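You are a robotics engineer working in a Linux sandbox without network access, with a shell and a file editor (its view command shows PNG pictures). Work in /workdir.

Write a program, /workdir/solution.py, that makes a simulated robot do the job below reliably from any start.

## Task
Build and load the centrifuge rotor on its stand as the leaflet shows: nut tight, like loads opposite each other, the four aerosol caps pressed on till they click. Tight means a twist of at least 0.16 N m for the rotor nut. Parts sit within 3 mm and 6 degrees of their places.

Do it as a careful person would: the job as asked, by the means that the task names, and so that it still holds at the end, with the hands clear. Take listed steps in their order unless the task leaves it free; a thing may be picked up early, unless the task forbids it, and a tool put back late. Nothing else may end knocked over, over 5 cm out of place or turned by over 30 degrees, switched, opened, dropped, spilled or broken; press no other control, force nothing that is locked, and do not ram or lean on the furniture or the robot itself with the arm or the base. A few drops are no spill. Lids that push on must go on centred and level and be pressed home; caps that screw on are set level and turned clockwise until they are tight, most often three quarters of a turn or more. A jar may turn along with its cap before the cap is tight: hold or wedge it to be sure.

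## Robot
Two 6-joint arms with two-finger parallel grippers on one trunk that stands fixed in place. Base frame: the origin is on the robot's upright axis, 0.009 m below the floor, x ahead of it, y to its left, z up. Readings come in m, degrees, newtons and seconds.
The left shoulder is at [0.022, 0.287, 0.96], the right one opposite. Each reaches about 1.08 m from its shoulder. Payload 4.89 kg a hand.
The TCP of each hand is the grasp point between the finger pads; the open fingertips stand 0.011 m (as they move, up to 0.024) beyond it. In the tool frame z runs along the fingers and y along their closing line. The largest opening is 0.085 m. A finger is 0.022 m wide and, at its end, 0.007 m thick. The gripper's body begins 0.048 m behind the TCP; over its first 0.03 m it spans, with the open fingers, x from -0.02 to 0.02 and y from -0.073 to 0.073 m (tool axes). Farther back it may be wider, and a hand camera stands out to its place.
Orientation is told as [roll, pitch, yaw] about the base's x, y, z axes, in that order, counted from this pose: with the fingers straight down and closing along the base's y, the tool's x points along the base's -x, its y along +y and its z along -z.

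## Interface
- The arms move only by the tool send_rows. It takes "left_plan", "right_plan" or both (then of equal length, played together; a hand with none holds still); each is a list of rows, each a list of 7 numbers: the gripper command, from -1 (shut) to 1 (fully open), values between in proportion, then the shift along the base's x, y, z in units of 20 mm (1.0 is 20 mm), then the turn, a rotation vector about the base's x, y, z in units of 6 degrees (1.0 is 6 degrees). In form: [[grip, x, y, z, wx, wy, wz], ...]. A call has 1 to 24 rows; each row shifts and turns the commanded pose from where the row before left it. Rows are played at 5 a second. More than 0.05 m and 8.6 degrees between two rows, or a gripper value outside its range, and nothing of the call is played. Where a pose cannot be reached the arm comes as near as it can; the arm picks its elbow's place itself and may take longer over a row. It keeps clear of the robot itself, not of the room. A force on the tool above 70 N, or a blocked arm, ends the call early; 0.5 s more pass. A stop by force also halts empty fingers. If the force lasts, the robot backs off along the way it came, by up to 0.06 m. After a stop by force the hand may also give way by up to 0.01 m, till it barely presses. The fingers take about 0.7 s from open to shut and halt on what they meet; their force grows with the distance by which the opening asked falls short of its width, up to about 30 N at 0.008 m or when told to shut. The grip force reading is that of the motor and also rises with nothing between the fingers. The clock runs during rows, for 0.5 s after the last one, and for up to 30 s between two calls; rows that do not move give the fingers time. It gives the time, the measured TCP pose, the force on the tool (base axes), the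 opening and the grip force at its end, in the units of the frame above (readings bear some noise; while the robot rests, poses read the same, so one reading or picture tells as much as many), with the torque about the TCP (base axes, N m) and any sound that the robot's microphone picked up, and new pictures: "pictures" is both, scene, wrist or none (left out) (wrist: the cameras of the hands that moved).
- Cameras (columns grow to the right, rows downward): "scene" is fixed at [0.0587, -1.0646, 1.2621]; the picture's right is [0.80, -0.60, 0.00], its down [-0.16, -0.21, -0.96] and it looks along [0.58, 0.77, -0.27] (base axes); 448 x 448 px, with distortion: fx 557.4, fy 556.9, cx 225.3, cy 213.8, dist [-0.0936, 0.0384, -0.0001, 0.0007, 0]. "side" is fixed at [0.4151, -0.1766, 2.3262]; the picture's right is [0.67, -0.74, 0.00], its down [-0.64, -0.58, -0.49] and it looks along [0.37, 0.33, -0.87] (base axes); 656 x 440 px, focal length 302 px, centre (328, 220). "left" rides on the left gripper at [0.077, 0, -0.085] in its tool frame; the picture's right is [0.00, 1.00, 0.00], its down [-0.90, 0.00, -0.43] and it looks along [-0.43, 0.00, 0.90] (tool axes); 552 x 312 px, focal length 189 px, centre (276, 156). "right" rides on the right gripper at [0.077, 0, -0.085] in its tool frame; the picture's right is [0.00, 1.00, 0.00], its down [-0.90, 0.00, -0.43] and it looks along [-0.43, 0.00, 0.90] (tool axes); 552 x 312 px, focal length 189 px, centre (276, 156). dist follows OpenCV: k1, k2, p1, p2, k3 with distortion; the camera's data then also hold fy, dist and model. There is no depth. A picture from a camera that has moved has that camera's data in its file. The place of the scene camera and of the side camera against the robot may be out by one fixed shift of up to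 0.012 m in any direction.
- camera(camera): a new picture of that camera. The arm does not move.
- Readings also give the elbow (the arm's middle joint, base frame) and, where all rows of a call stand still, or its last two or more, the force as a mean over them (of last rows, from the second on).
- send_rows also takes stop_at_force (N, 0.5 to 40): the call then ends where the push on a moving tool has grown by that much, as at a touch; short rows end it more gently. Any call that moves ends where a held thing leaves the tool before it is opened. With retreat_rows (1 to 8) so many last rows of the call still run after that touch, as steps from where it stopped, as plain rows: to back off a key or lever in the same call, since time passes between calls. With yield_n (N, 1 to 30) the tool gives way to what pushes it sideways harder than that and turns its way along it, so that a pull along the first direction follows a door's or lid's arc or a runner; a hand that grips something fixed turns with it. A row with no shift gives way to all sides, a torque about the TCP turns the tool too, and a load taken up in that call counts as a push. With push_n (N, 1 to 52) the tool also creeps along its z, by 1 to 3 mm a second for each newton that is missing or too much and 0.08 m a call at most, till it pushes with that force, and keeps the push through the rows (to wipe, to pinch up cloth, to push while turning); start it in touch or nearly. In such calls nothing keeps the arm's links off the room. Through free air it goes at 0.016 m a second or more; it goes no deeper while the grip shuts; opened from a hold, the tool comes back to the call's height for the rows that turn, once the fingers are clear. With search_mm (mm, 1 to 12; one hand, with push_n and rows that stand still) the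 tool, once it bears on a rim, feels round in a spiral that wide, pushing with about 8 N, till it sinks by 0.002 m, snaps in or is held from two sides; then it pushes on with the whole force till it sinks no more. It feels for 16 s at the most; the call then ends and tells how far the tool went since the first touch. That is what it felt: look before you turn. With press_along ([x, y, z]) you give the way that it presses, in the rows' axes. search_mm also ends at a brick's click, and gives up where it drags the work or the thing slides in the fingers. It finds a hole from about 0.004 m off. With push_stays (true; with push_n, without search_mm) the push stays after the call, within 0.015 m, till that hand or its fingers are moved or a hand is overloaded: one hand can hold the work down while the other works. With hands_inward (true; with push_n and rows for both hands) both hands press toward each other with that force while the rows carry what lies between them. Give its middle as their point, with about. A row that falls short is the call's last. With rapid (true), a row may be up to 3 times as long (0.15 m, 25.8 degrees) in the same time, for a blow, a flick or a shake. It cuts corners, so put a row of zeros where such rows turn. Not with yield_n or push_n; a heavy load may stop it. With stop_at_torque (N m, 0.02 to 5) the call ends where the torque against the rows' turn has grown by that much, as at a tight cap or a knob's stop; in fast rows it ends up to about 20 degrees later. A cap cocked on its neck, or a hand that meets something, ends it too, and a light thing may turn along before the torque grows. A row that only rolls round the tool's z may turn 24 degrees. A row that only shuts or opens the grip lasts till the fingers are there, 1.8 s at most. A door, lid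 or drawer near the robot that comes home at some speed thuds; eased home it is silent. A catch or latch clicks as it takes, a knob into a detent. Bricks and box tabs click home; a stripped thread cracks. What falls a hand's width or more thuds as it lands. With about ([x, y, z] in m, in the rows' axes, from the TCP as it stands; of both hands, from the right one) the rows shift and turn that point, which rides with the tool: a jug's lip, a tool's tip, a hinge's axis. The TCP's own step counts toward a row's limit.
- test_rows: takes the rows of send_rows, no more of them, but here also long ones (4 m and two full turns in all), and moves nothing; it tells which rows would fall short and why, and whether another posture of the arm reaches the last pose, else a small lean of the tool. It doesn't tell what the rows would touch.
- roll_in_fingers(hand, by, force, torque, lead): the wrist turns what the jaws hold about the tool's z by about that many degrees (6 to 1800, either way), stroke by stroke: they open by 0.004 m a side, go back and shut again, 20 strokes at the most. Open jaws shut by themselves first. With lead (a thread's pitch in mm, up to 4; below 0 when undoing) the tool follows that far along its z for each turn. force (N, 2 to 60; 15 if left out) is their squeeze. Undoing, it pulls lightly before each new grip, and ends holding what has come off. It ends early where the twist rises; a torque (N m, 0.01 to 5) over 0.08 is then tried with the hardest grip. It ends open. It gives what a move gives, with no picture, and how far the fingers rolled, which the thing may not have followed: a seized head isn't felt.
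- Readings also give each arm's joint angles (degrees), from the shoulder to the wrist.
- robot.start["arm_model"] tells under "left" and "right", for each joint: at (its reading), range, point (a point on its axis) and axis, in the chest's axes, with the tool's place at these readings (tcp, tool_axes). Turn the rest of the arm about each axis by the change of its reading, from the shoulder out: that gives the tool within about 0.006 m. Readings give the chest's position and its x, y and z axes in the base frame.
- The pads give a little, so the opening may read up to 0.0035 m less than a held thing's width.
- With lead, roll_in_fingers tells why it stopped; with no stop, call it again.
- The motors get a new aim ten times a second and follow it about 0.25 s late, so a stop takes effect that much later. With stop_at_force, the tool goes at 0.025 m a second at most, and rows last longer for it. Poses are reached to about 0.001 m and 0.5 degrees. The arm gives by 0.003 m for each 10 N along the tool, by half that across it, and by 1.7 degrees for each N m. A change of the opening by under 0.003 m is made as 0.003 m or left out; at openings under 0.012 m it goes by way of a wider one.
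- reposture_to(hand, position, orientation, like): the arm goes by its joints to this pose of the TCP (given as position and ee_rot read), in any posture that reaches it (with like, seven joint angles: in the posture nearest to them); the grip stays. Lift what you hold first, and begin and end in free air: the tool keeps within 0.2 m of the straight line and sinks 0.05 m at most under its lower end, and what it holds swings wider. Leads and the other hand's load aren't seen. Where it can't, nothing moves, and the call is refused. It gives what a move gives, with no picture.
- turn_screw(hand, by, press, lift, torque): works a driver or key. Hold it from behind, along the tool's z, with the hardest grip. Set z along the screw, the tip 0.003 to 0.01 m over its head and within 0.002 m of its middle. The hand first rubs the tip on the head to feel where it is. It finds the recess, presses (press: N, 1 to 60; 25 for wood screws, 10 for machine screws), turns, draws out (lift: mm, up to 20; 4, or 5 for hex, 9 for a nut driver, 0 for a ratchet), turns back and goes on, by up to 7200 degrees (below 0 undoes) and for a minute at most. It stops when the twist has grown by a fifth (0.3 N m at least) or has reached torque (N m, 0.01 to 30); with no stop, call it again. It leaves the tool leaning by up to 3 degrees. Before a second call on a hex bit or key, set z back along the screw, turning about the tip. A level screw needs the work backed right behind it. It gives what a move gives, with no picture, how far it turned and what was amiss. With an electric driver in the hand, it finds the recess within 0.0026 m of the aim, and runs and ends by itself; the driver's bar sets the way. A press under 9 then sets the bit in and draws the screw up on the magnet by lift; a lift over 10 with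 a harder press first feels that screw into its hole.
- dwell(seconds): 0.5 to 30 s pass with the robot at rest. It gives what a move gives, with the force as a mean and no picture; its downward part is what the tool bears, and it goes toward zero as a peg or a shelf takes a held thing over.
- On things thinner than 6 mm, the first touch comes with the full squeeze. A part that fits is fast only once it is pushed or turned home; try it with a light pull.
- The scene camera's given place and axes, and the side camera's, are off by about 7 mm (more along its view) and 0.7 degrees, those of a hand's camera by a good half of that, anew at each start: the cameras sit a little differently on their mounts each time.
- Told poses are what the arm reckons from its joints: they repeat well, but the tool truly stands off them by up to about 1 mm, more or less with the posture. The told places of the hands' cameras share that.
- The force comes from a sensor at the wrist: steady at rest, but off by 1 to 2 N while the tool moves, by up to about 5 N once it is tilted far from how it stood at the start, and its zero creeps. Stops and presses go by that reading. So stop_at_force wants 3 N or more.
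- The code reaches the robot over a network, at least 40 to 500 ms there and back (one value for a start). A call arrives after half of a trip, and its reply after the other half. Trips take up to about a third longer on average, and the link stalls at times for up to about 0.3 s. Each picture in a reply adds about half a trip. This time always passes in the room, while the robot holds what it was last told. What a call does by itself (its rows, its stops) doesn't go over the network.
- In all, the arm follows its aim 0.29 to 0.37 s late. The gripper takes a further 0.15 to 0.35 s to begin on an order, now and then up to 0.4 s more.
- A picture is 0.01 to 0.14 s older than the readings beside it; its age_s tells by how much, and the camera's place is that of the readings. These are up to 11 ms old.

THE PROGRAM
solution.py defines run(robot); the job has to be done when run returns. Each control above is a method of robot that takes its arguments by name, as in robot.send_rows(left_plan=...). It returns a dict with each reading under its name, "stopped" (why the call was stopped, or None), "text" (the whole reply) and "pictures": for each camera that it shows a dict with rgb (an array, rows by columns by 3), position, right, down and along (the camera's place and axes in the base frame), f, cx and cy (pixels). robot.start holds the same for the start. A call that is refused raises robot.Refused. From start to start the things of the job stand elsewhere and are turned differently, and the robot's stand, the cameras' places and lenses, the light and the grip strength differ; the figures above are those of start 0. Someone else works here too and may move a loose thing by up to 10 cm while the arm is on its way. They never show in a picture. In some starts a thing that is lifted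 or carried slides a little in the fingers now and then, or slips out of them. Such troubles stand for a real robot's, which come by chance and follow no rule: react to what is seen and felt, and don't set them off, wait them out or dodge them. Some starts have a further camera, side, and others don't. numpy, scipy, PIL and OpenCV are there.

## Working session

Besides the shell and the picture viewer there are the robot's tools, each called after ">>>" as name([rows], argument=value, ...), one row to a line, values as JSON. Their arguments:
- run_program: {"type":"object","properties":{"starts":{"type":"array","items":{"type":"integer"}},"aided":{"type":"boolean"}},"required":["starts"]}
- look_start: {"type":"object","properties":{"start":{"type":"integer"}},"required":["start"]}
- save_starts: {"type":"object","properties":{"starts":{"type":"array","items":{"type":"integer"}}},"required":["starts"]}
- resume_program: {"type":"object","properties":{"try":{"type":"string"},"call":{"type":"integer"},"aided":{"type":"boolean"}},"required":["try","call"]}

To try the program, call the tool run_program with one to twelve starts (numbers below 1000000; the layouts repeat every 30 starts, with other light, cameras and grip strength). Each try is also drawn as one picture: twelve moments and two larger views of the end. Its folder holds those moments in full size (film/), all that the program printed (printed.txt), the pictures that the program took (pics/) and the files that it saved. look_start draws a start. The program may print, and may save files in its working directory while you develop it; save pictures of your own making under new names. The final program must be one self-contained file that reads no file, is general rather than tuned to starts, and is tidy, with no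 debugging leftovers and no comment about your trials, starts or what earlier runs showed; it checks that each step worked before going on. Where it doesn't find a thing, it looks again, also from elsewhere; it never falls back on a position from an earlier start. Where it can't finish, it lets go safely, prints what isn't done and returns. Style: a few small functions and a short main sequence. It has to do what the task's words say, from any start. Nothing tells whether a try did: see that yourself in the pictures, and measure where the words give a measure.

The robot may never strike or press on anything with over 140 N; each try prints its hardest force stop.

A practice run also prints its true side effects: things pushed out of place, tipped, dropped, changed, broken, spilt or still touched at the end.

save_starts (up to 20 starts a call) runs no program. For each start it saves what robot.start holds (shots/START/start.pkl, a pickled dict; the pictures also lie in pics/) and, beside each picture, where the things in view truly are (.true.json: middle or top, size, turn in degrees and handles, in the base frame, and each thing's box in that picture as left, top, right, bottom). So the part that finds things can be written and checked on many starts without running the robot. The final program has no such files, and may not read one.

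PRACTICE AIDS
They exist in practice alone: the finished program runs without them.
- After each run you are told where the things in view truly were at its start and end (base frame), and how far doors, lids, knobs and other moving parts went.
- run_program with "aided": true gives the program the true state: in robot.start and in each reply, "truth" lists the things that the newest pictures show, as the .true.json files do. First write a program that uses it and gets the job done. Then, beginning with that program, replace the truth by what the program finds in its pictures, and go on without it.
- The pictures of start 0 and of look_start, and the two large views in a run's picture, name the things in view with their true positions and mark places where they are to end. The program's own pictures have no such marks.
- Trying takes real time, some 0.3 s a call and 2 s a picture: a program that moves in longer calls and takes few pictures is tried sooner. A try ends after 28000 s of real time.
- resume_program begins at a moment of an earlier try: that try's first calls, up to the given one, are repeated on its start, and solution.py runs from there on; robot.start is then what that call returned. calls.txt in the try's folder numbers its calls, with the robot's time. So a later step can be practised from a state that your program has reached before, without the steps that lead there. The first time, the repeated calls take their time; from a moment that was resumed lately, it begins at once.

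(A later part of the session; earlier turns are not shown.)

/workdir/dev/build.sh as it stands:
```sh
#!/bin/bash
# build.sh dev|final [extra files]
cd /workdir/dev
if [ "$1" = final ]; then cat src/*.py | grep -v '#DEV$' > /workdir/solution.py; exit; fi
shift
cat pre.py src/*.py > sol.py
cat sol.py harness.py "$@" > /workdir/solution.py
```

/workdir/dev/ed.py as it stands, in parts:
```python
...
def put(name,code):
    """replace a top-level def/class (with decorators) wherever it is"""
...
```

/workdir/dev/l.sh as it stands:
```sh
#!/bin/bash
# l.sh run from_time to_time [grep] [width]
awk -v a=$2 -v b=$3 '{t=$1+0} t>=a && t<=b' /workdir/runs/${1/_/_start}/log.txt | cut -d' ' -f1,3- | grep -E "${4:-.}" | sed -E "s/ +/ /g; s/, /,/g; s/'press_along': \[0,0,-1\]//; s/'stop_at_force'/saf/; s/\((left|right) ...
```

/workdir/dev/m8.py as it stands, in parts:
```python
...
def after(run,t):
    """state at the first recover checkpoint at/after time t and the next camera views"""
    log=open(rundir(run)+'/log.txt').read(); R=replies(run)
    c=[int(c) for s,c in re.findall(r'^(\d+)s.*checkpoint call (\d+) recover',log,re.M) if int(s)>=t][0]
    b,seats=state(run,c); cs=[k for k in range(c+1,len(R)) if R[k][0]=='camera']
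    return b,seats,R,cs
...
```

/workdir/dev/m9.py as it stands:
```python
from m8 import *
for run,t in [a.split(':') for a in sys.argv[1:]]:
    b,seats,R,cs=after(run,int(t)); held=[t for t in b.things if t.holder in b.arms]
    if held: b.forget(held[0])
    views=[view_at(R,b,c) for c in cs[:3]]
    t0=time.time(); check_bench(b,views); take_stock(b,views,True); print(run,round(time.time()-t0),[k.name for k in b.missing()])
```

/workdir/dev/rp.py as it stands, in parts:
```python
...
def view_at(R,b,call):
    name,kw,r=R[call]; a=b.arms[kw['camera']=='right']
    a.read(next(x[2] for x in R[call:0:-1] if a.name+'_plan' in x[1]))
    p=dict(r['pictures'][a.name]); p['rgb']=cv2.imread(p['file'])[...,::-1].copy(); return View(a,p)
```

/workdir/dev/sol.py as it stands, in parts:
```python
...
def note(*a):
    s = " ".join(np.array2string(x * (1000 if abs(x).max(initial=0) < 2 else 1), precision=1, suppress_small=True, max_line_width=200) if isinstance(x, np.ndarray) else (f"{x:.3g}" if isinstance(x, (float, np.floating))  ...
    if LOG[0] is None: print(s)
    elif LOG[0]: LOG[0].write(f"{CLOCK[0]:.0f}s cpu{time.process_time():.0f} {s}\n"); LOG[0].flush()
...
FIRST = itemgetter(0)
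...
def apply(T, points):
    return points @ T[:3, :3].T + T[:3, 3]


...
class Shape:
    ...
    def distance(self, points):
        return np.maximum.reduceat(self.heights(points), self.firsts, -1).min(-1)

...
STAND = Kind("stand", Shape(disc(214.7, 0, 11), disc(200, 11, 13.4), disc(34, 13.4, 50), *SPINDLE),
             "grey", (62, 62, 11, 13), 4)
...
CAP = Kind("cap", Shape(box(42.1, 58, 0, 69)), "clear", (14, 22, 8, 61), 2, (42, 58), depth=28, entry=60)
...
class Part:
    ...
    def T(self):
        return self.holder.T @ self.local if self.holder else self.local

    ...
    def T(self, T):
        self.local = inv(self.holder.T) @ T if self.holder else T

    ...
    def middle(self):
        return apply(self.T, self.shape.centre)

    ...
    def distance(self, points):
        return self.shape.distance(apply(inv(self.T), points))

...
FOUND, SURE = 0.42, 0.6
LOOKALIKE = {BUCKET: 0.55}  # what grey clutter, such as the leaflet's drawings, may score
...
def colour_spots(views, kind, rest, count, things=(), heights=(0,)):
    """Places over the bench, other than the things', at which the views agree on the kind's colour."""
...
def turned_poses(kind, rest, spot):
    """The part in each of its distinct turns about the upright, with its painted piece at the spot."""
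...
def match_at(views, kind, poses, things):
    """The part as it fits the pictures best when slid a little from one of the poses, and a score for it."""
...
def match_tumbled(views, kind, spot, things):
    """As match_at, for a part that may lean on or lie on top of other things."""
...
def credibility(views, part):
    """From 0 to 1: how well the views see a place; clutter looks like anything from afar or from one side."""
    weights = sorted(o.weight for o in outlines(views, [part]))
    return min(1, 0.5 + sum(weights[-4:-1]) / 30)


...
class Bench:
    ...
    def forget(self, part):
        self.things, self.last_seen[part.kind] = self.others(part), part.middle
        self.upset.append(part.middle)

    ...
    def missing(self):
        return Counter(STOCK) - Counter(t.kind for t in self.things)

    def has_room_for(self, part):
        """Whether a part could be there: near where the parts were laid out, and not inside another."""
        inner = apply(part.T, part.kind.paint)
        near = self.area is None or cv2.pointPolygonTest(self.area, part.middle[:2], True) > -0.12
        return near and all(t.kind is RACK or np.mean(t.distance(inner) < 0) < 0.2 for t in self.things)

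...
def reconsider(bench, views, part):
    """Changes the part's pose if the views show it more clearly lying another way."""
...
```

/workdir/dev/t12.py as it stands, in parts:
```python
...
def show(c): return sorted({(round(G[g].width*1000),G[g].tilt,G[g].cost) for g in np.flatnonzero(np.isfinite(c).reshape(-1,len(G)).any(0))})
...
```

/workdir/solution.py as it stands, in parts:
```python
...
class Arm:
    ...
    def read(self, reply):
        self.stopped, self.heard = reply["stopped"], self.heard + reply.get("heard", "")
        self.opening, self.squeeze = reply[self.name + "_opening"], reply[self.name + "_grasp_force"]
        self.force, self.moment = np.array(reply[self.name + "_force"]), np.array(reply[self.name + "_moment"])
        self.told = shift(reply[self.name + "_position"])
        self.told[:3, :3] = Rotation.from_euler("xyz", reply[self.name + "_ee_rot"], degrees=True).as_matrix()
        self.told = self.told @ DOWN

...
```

```bash
cd /workdir/dev && cp -r src src_v6 && cat ed.py && cat sv.py && cat m8.py && ls /workdir/tries 2>/dev/null | tail -15; ls /workdir; grep -n "TROUBLE" /workdir/*/024_*/printed.txt | cut -c1-160
```

```text
import re
def sub(f,a,b):
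    import glob
    f=glob.glob(f'/workdir/dev/src/{f}*')[0] if not '/' in f else f
    s=open(f).read(); assert s.count(a)==1,(f,s.count(a),a); open(f,'w').write(s.replace(a,b,1))
def put(name,code):
    """replace a top-level def/class (with decorators) wherever it is"""
    import glob
    for f in glob.glob('/workdir/dev/src/*.py'):
        s=open(f).read()
        m=re.search(r'^(@.*\n)*(def|class) %s\b.*\n(?:(?:[ ].*)?\n)*'%name,s,re.M)
        if m:
            code=code.strip('\n')
            open(f,'w').write(s[:m.start()]+(code+'\n\n\n' if code else '')+s[m.end():]); return
    raise KeyError(name)
# redo recorded surveys and compare with the recorded result
from rp import *
sol.note=lambda *a:None
for run in sys.argv[1:]:
    R=replies(run); ref,_=state(run,0); b=Bench(RB(int(run.split('_')[1])))
    views=[view_at(R,b,c) for c in [c for c in range(1,60) if R[c][0]=='camera'][:14]]
    t0=time.time(); ok=first_stock(b,views)
    d=[(min(norm(p.middle-q.middle) for q in ref.things if q.kind is p.kind),p) for p in b.things]
    print(run,ok,round(time.time()-t0),[k.name for k in b.missing()],[(p.kind.name,(p.middle*1000).round().tolist()) for e,p in d if e>0.003],end='; ',flush=True)
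from rp import *
import re
def after(run,t):
    """state at the first recover checkpoint at/after time t and the next camera views"""
    log=open(rundir(run)+'/log.txt').read(); R=replies(run)
    c=[int(c) for s,c in re.findall(r'^(\d+)s.*checkpoint call (\d+) recover',log,re.M) if int(s)>=t][0]
    b,seats=state(run,c); cs=[k for k in range(c+1,len(R)) if R[k][0]=='camera']
    return b,seats,R,cs
if __name__=='__main__':
  ims=[]
  for run,t in [a.split(':') for a in sys.argv[1:]]:
    b,seats,R,cs=after(run,int(t)); held=[t for t in b.things if t.holder in b.arms][0]; b.forget(held); kind=held.kind
    views=[view_at(R,b,c) for c in cs[:3]]
    t0=time.time(); spots=colour_spots(views,kind,kind.rests[min(1,len(kind.rests)-1)],3,b.things,np.arange(0,0.11,0.012)); print(run,kind.name,time.time()-t0)
    for spot in spots:
        t0=time.time(); s,p=match_tumbled(views,kind,spot,b.things); note('  ',spot,float(s),p.middle,p.T[2,:3],time.time()-t0)
dev
pics
runs
shots
solution.py
start0
view
```

```bash
cd /workdir/dev && cat > /tmp/e.py <<'EOF'
import sys; sys.path.insert(0,'/workdir/dev')
from ed import *
put('find','''
def worth_trying(bench, kind, spot):
    known = [t for t in bench.things if t.kind is kind]
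    return spot is not None and kind in bench.missing() and all(t.distance(spot) > 0.005 for t in known)


def resting_matches(bench, views, kind, rests, tries):
    """Spot by spot, the scored fits of a part that lies on the bench in one of the given ways."""
    for spots in zip_longest(*(colour_spots(views, kind, rest, tries, bench.things) for rest in rests)):
        yield [match_at(views, kind, turned_poses(kind, rest, spot), bench.things)
               for rest, spot in zip(rests, spots) if worth_trying(bench, kind, spot)]


def tumbled_matches(bench, views, kind, tries):
    """The same for a part that may have fallen onto other things, beginning near where it was lost."""
    def likeliest_spots(heights):
        spots = colour_spots(views, kind, kind.rests[:2][-1], tries, bench.things, heights)
        remoteness = [norm((spot - bench.last_seen.get(kind, spot))[:2]) + 0.02 * i for i, spot in enumerate(spots)]
        return [spots[i] for i in np.argsort(remoteness)[:3]]

    layers = np.arange(0, 0.11, 0.012).reshape(2, -1) if kind in bench.missing() and kind is not STAND else ()
    for spot in chain(*zip_longest(*map(likeliest_spots, layers))):
        if worth_trying(bench, kind, spot):
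            score, part = match_tumbled(views, kind, spot, bench.things)
            again = [apply(part.T, kind.paint.mean(0))] if 0.25 < score < SURE else []
            note("tumbled", kind.name, spot, float(score), part.middle)  #DEV
            yield [(score, part), *(match_tumbled(views, kind, middle, bench.things) for middle in again)]


def find(bench, views, kind, tries, anyhow):
    """Adds the missing parts of this kind that the views show."""
    def accept(least):
        for score, part in sorted(matches, key=FIRST, reverse=True):
            if score > max(least, LOOKALIKE.get(kind, 0)) and kind in bench.missing() and bench.has_room_for(part):
                if not anyhow or score * credibility(views, part) > least:
                    bench.things.append(part)
                    found.append(part)
                    if anyhow: note("found", kind.name, float(score), float(credibility(views, part)), part.middle, part.T[2, :3])  #DEV

    found, matches = [], []
    rests = kind.rests[:2 + anyhow if kind is CAP else 1 + 3 * anyhow]
    tumbled = tumbled_matches(bench, views, kind, tries) if anyhow else ()
    for more in chain(resting_matches(bench, views, kind, rests, tries), tumbled):
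        matches += more
        accept(SURE)
    accept(FOUND + 0.06 * anyhow)
    for part in found if anyhow else ():
        reconsider(bench, views, part)
''')
EOF
grep -H "slipped" /workdir/runs/02[134]_*/log.txt 2>/dev/null | cut -c1-120; ls /workdir/runs | tail -14; nproc
```

```text
/workdir/runs/021_start77/log.txt:434s cpu27 !! TROUBLE the part slipped out of the fingers
/workdir/runs/021_start80/log.txt:80s cpu16 !! TROUBLE the part slipped out of the fingers
/workdir/runs/021_start80/log.txt:937s cpu74 !! TROUBLE the part slipped out of the fingers
/workdir/runs/021_start84/log.txt:605s cpu38 !! TROUBLE the part slipped out of the fingers
/workdir/runs/023_start86/log.txt:489s cpu28 !! TROUBLE the part slipped out of the fingers
/workdir/runs/023_start92/log.txt:607s cpu29 !! TROUBLE the part slipped out of the fingers
/workdir/runs/023_start92/log.txt:1010s cpu52 !! TROUBLE the part slipped out of the fingers
/workdir/runs/023_start94/log.txt:962s cpu52 !! TROUBLE the part slipped out of the fingers
/workdir/runs/023_start95/log.txt:98s cpu17 !! TROUBLE the part slipped out of the fingers
/workdir/runs/023_start95/log.txt:120s cpu18 !! TROUBLE the part slipped out of the fingers
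/workdir/runs/023_start95/log.txt:704s cpu59 !! TROUBLE the part slipped out of the fingers
/workdir/runs/023_start96/log.txt:629s cpu29 !! TROUBLE the part slipped out of the fingers
/workdir/runs/023_start96/log.txt:1278s cpu74 !! TROUBLE the part slipped out of the fingers
/workdir/runs/024_start104/log.txt:504s cpu22 !! TROUBLE the part slipped out of the fingers
/workdir/runs/024_start93/log.txt:131s cpu52 !! TROUBLE the part slipped out of the fingers
/workdir/runs/024_start93/log.txt:176s cpu56 !! TROUBLE the part slipped out of the fingers
/workdir/runs/024_start93/log.txt:848s cpu86 !! TROUBLE the part slipped out of the fingers
/workdir/runs/024_start98/log.txt:868s cpu32 !! TROUBLE the part slipped out of the fingers
023_start96
023_start97
024_start100
024_start101
024_start102
024_start103
024_start104
024_start105
024_start106
024_start107
024_start109
024_start93
024_start98
024_start99
2
```

```bash
cd /workdir/dev && ./build.sh dev && C="024_104:504 024_93:131 024_93:176 024_93:848 024_98:868 023_92:607 023_95:704 023_96:629"; timeout 280 python3 m9.py $C 2>&1 | grep -v "^.*mouth\|rivals\|doubt" | cut -c1-130 > /tmp/old.txt; python3 /tmp/e.py && ./build.sh dev && timeout 280 python3 m9.py $C 2>&1 | grep -v "^.*mouth\|rivals\|doubt" | cut -c1-130 > /tmp/new.txt; grep -v tumbled /tmp/old.txt; echo; grep -v tumbled /tmp/new.txt
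```

```text
found yellow adapter 0.724 1 [981.8 208.2  14.4] [-1000.     0.     0.]
024_104 1 []
found yellow adapter 0.974 1 [1053.4  135.5   41.5] [   0.    0. 1000.]
024_93 1 []
found yellow adapter 0.95 1 [1043.   280.8   41.5] [   0.    0. 1000.]
024_93 1 []
found cap 0.813 1 [892.9 378.3  34.5] [   0.    0. 1000.]
024_93 1 []
found yellow tube 0.655 1 [ 826.3 -288.7    7.6] [-999.8    0.    17.5]
024_98 1 []
found red adapter 0.942 1 [813.5 188.   41.5] [   0.    0. 1000.]
023_92 1 []
found yellow tube 0.649 0.925 [701.8 -69.5   7.6] [-999.8    0.    17.5]
023_95 0 []
found red adapter 0.807 1 [657.4 266.1  14.4] [-1000.     0.     0.]
023_96 1 []

found yellow adapter 0.724 1 [981.8 208.2  14.4] [-1000.     0.     0.]
024_104 1 []
found yellow adapter 0.974 1 [1053.4  135.5   41.5] [   0.    0. 1000.]
024_93 1 []
found yellow adapter 0.95 1 [1043.   280.8   41.5] [   0.    0. 1000.]
024_93 1 []
found cap 0.813 1 [892.9 378.3  34.5] [   0.    0. 1000.]
024_93 1 []
found yellow tube 0.655 1 [ 826.3 -288.7    7.6] [-999.8    0.    17.5]
024_98 1 []
found red adapter 0.942 1 [813.5 188.   41.5] [   0.    0. 1000.]
023_92 1 []
found yellow tube 0.649 0.925 [701.8 -69.5   7.6] [-999.8    0.    17.5]
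023_95 0 []
found red adapter 0.807 1 [657.4 266.1  14.4] [-1000.     0.     0.]
023_96 1 []
```

```bash
cd /workdir/dev && grep -l "tumbled" /workdir/runs/0[12]*/log.txt | tr '\n' ' '; echo; for f in $(grep -l "tumbled" /workdir/runs/0[12]*/log.txt); do echo $f $(grep -m1 "tumbled" $f | cut -c1-100) $(grep -c tumbled $f); done; timeout 400 python3 sv.py 024_100 024_101 024_102 024_103 024_93 024_99 024_109
```

```text
/workdir/runs/015_start42/log.txt /workdir/runs/016_start52/log.txt /workdir/runs/016_start55/log.txt /workdir/runs/018_start67/log.txt /workdir/runs/018_start70/log.txt /workdir/runs/018_start71/log.txt /workdir/runs/018_start75/log.txt /workdir/runs/019_start67/log.txt /workdir/runs/021_start77/log.txt /workdir/runs/021_start80/log.txt /workdir/runs/023_start95/log.txt /workdir/runs/024_start93/log.txt 
/workdir/runs/015_start42/log.txt 469s cpu10 tumbled bucket [900. 235. 20.] 0.791 [914.3 220.6 32.6] 1
/workdir/runs/016_start52/log.txt 600s cpu30 tumbled red adapter [660. 410. 122.3] 0.209 [655.4 416.8 120.3] 4
/workdir/runs/016_start55/log.txt 983s cpu47 tumbled cap [775. 60. 93.1] 0.245 [773.4 62.2 89.8] 4
/workdir/runs/018_start67/log.txt 133s cpu41 tumbled cross [825. 25. 110.] 0.355 [823.1 16.8 110. ] 8
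/workdir/runs/018_start70/log.txt 415s cpu30 tumbled cap [825. 210. 45.1] 0.394 [803.7 214.2 43.8] 4
/workdir/runs/018_start71/log.txt 846s cpu53 tumbled cap [665. 375. 105.1] 0.602 [655.8 379.7 100.6] 4
/workdir/runs/018_start75/log.txt 131s cpu43 tumbled cross [830. 105. 14.] 0 [842. 103.8 -4.8] 6
/workdir/runs/019_start67/log.txt 133s cpu11 tumbled cross [845. 20. 50.] 0 [850.6 20.5 46.2] 45
/workdir/runs/021_start77/log.txt 460s cpu31 tumbled yellow adapter [535. 695. 26.4] 0 [519.4 690.4 25.4] 8
/workdir/runs/021_start80/log.txt 92s cpu37 tumbled cross [ 900. -215. 50.] 0.621 [ 910.9 -223.7 31.8] 1
/workdir/runs/023_start95/log.txt 130s cpu30 tumbled cross [875. -80. 50.] 0.752 [884.6 -85.3 32. ] 1
/workdir/runs/024_start93/log.txt 78s cpu23 tumbled bucket [1175. 110. 32.] 0 [1154.8 116. 39.8] 6
024_100 True 6 [] []; 024_101 True 6 [] []; 024_102 True 6 [] []; 024_103 True 5 [] []; 024_93 True 7 ['bucket'] []; 024_99 True 6 [] []; 024_109 True 5 [] []; 
```

```bash
cd /workdir/dev && timeout 500 python3 m9.py 021_80:80 023_95:120 018_70:400 018_71:830 015_42:450 2>&1 | grep -v "mouth\|rivals\|doubt" | cut -c1-130; ./build.sh final && python3 lint.py && grep -n -i "note(\|snap(\|open(\|#DEV\|truth\|pickle\|start [0-9]\|trial" /workdir/solution.py; awk 'length>120' /workdir/solution.py | wc -l; grep -n "#" /workdir/solution.py; tail -c 300 /workdir/solution.py; python3 -m pyflakes /workdir/solution.py 2>&1 | head; python3 -m pycodestyle --max-line-length=120 /workdir/solution.py 2>&1 | head
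```

```text
tumbled cross [ 900. -215.   50.] 0.38 [ 906.9 -217.1   41.5]
found cross 0.689 1 [ 910.9 -223.7   31.8] [-91.9 -29.5 995.3]
021_80 18 []
tumbled cross [875. -80.  50.] 0.752 [884.6 -85.3  32. ]
found cross 0.752 1 [884.6 -85.3  32. ] [-77.1 -56.9 995.4]
023_95 11 []
found bucket 0.737 1 [882.4 184.5  37. ] [   0.    0. 1000.]
tumbled cap [805.  230.   45.1] 0 [808.3 219.1  54.4]
tumbled cap [805.  215.   81.1] 0.699 [799.4 216.2  65. ]
tumbled cap [800.  260.   21.1] 0 [801.  249.    9.1]
tumbled cap [805.  175.  117.1] 0.179 [796.9 178.9 112. ]
tumbled cap [790.  205.   33.1] 0 [794.9 222.6  27.8]
tumbled cap [780.  230.   81.1] 0.513 [781.6 217.7  74.2]
found cap 0.748 0.651 [801.2 239.6  21.1] [-1000.     0.     0.]
018_70 18 []
tumbled cap [640.  420.   57.1] 0.652 [626.6 429.7  43.8]
tumbled cap [640.  360.  117.1] 0 [640.3 377.  123.1]
tumbled cap [625. 395.  69.] 0 [637.1 418.9  54. ]
tumbled cap [640.  395.   81.1] 0 [637.7 397.1  76.3]
tumbled cap [635.  465.   21.1] 0.807 [636.1 451.9  19.1]
tumbled cap [660.  415.   81.1] 0 [649.9 406.2  94.4]
018_71 13 ['cap']
tumbled bucket [900. 235.  20.] 0.791 [914.3 220.6  32.6]
found bucket 0.791 1 [914.3 220.6  32.6] [  3.7 983.1 183.1]
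015_42 10 []
undefined set() 1800
0
24:# ---------------------------------------------------------------- geometry
143:# ---------------------------------------------------------------- the parts
267:# ---------------------------------------------------------------- pictures
491:# ---------------------------------------------------------------- finding the parts
496:LOOKALIKE = {BUCKET: 0.55}  # what grey clutter, such as the leaflet's drawings, may score
645:# ---------------------------------------------------------------- the arms
649:USUAL_BENCH_HEIGHT = 0.74  # where the calibration starts from
785:# ---------------------------------------------------------------- planning
1029:# ---------------------------------------------------------------- keeping track of the bench
1031:# x, y (mirrored for the right hand), distance, elevation and azimuth of the looks over the bench
1288:# ---------------------------------------------------------------- handling the parts
1577:# ---------------------------------------------------------------- the caps
1638:# ---------------------------------------------------------------- the nut
1688:# ---------------------------------------------------------------- the job
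ts, bench)
        print("Done.")
    except Trouble as trouble:
        left = [s.kind.name for s in seats if s not in bench.things or s.kind in (NUT, CAP) and not s.fast]
        print(f"Gave up: {trouble}. Not done:", ", ".join([*left, "levelling"]) if seats else "everything")
    leave(bench)
python3.13: No module named pyflakes
python3.13: No module named pycodestyle
```

```bash
cd /workdir/dev && cat pre.py src_v6/*.py > sol.py && timeout 300 python3 m9.py 018_71:830 2>&1 | grep -v "mouth\|rivals\|doubt" | cut -c1-130; ./build.sh dev; cat > /tmp/k.py <<'EOF'
import sys; sys.path.insert(0,'/workdir/dev')
from m8 import *
b,seats,R,cs=after('018_71',830)
held=[t for t in b.things if t.holder in b.arms]; b.forget(held[0])
views=[view_at(R,b,c) for c in cs[:3]]
s,p=match_tumbled(views,CAP,np.array([.635,.465,.0211]),b.things)
print(s,p.middle,credibility(views,p),b.has_room_for(p),cv2.pointPolygonTest(b.area,p.middle[:2],True))
EOF
python3 /tmp/k.py; ./l.sh 018_71 820 1000 "found\|TROUBLE\|again\|tumbled" 140
```

```text
tumbled cap [640.  420.   57.1] 0.652 [626.6 429.7  43.8]
tumbled cap [640.  360.  117.1] 0 [640.3 377.  123.1]
tumbled cap [625. 395.  69.] 0 [637.1 418.9  54. ]
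tumbled cap [640.  395.   81.1] 0 [637.7 397.1  76.3]
tumbled cap [635.  465.   21.1] 0.807 [636.1 451.9  19.1]
tumbled cap [660.  415.   81.1] 0 [649.9 406.2  94.4]
018_71 13 ['cap']
0.8033955693244934 [0.63608265 0.45194216 0.01910007] 0.5 True -0.0417565520202394
```

```bash
cd /workdir/dev && python3 - <<'EOF'
f='src/9_job.py'; s=open(f).read().rstrip('\n')+'\n'; open(f,'w').write(s)
EOF
head -c 100 harness.py; ./build.sh dev && python3 -c "import ast;ast.parse(open('/workdir/solution.py').read())" && ./build.sh final && python3 lint.py && python3 -c "import sys; sys.path.insert(0,'/workdir'); import solution; print(solution.run)" && rm -rf /workdir/__pycache__; md5sum /workdir/solution.py; cp /workdir/solution.py /workdir/dev/final_v1.py
```

```text
class Logged:
    SKIP = ("left joints allow", "right joints allow", "time", "left_", "right_", "cundefined set() 1798
<function run at 0x7fd8ac15e520>
97630413398418d536219539f7fe57cf  /workdir/solution.py
```

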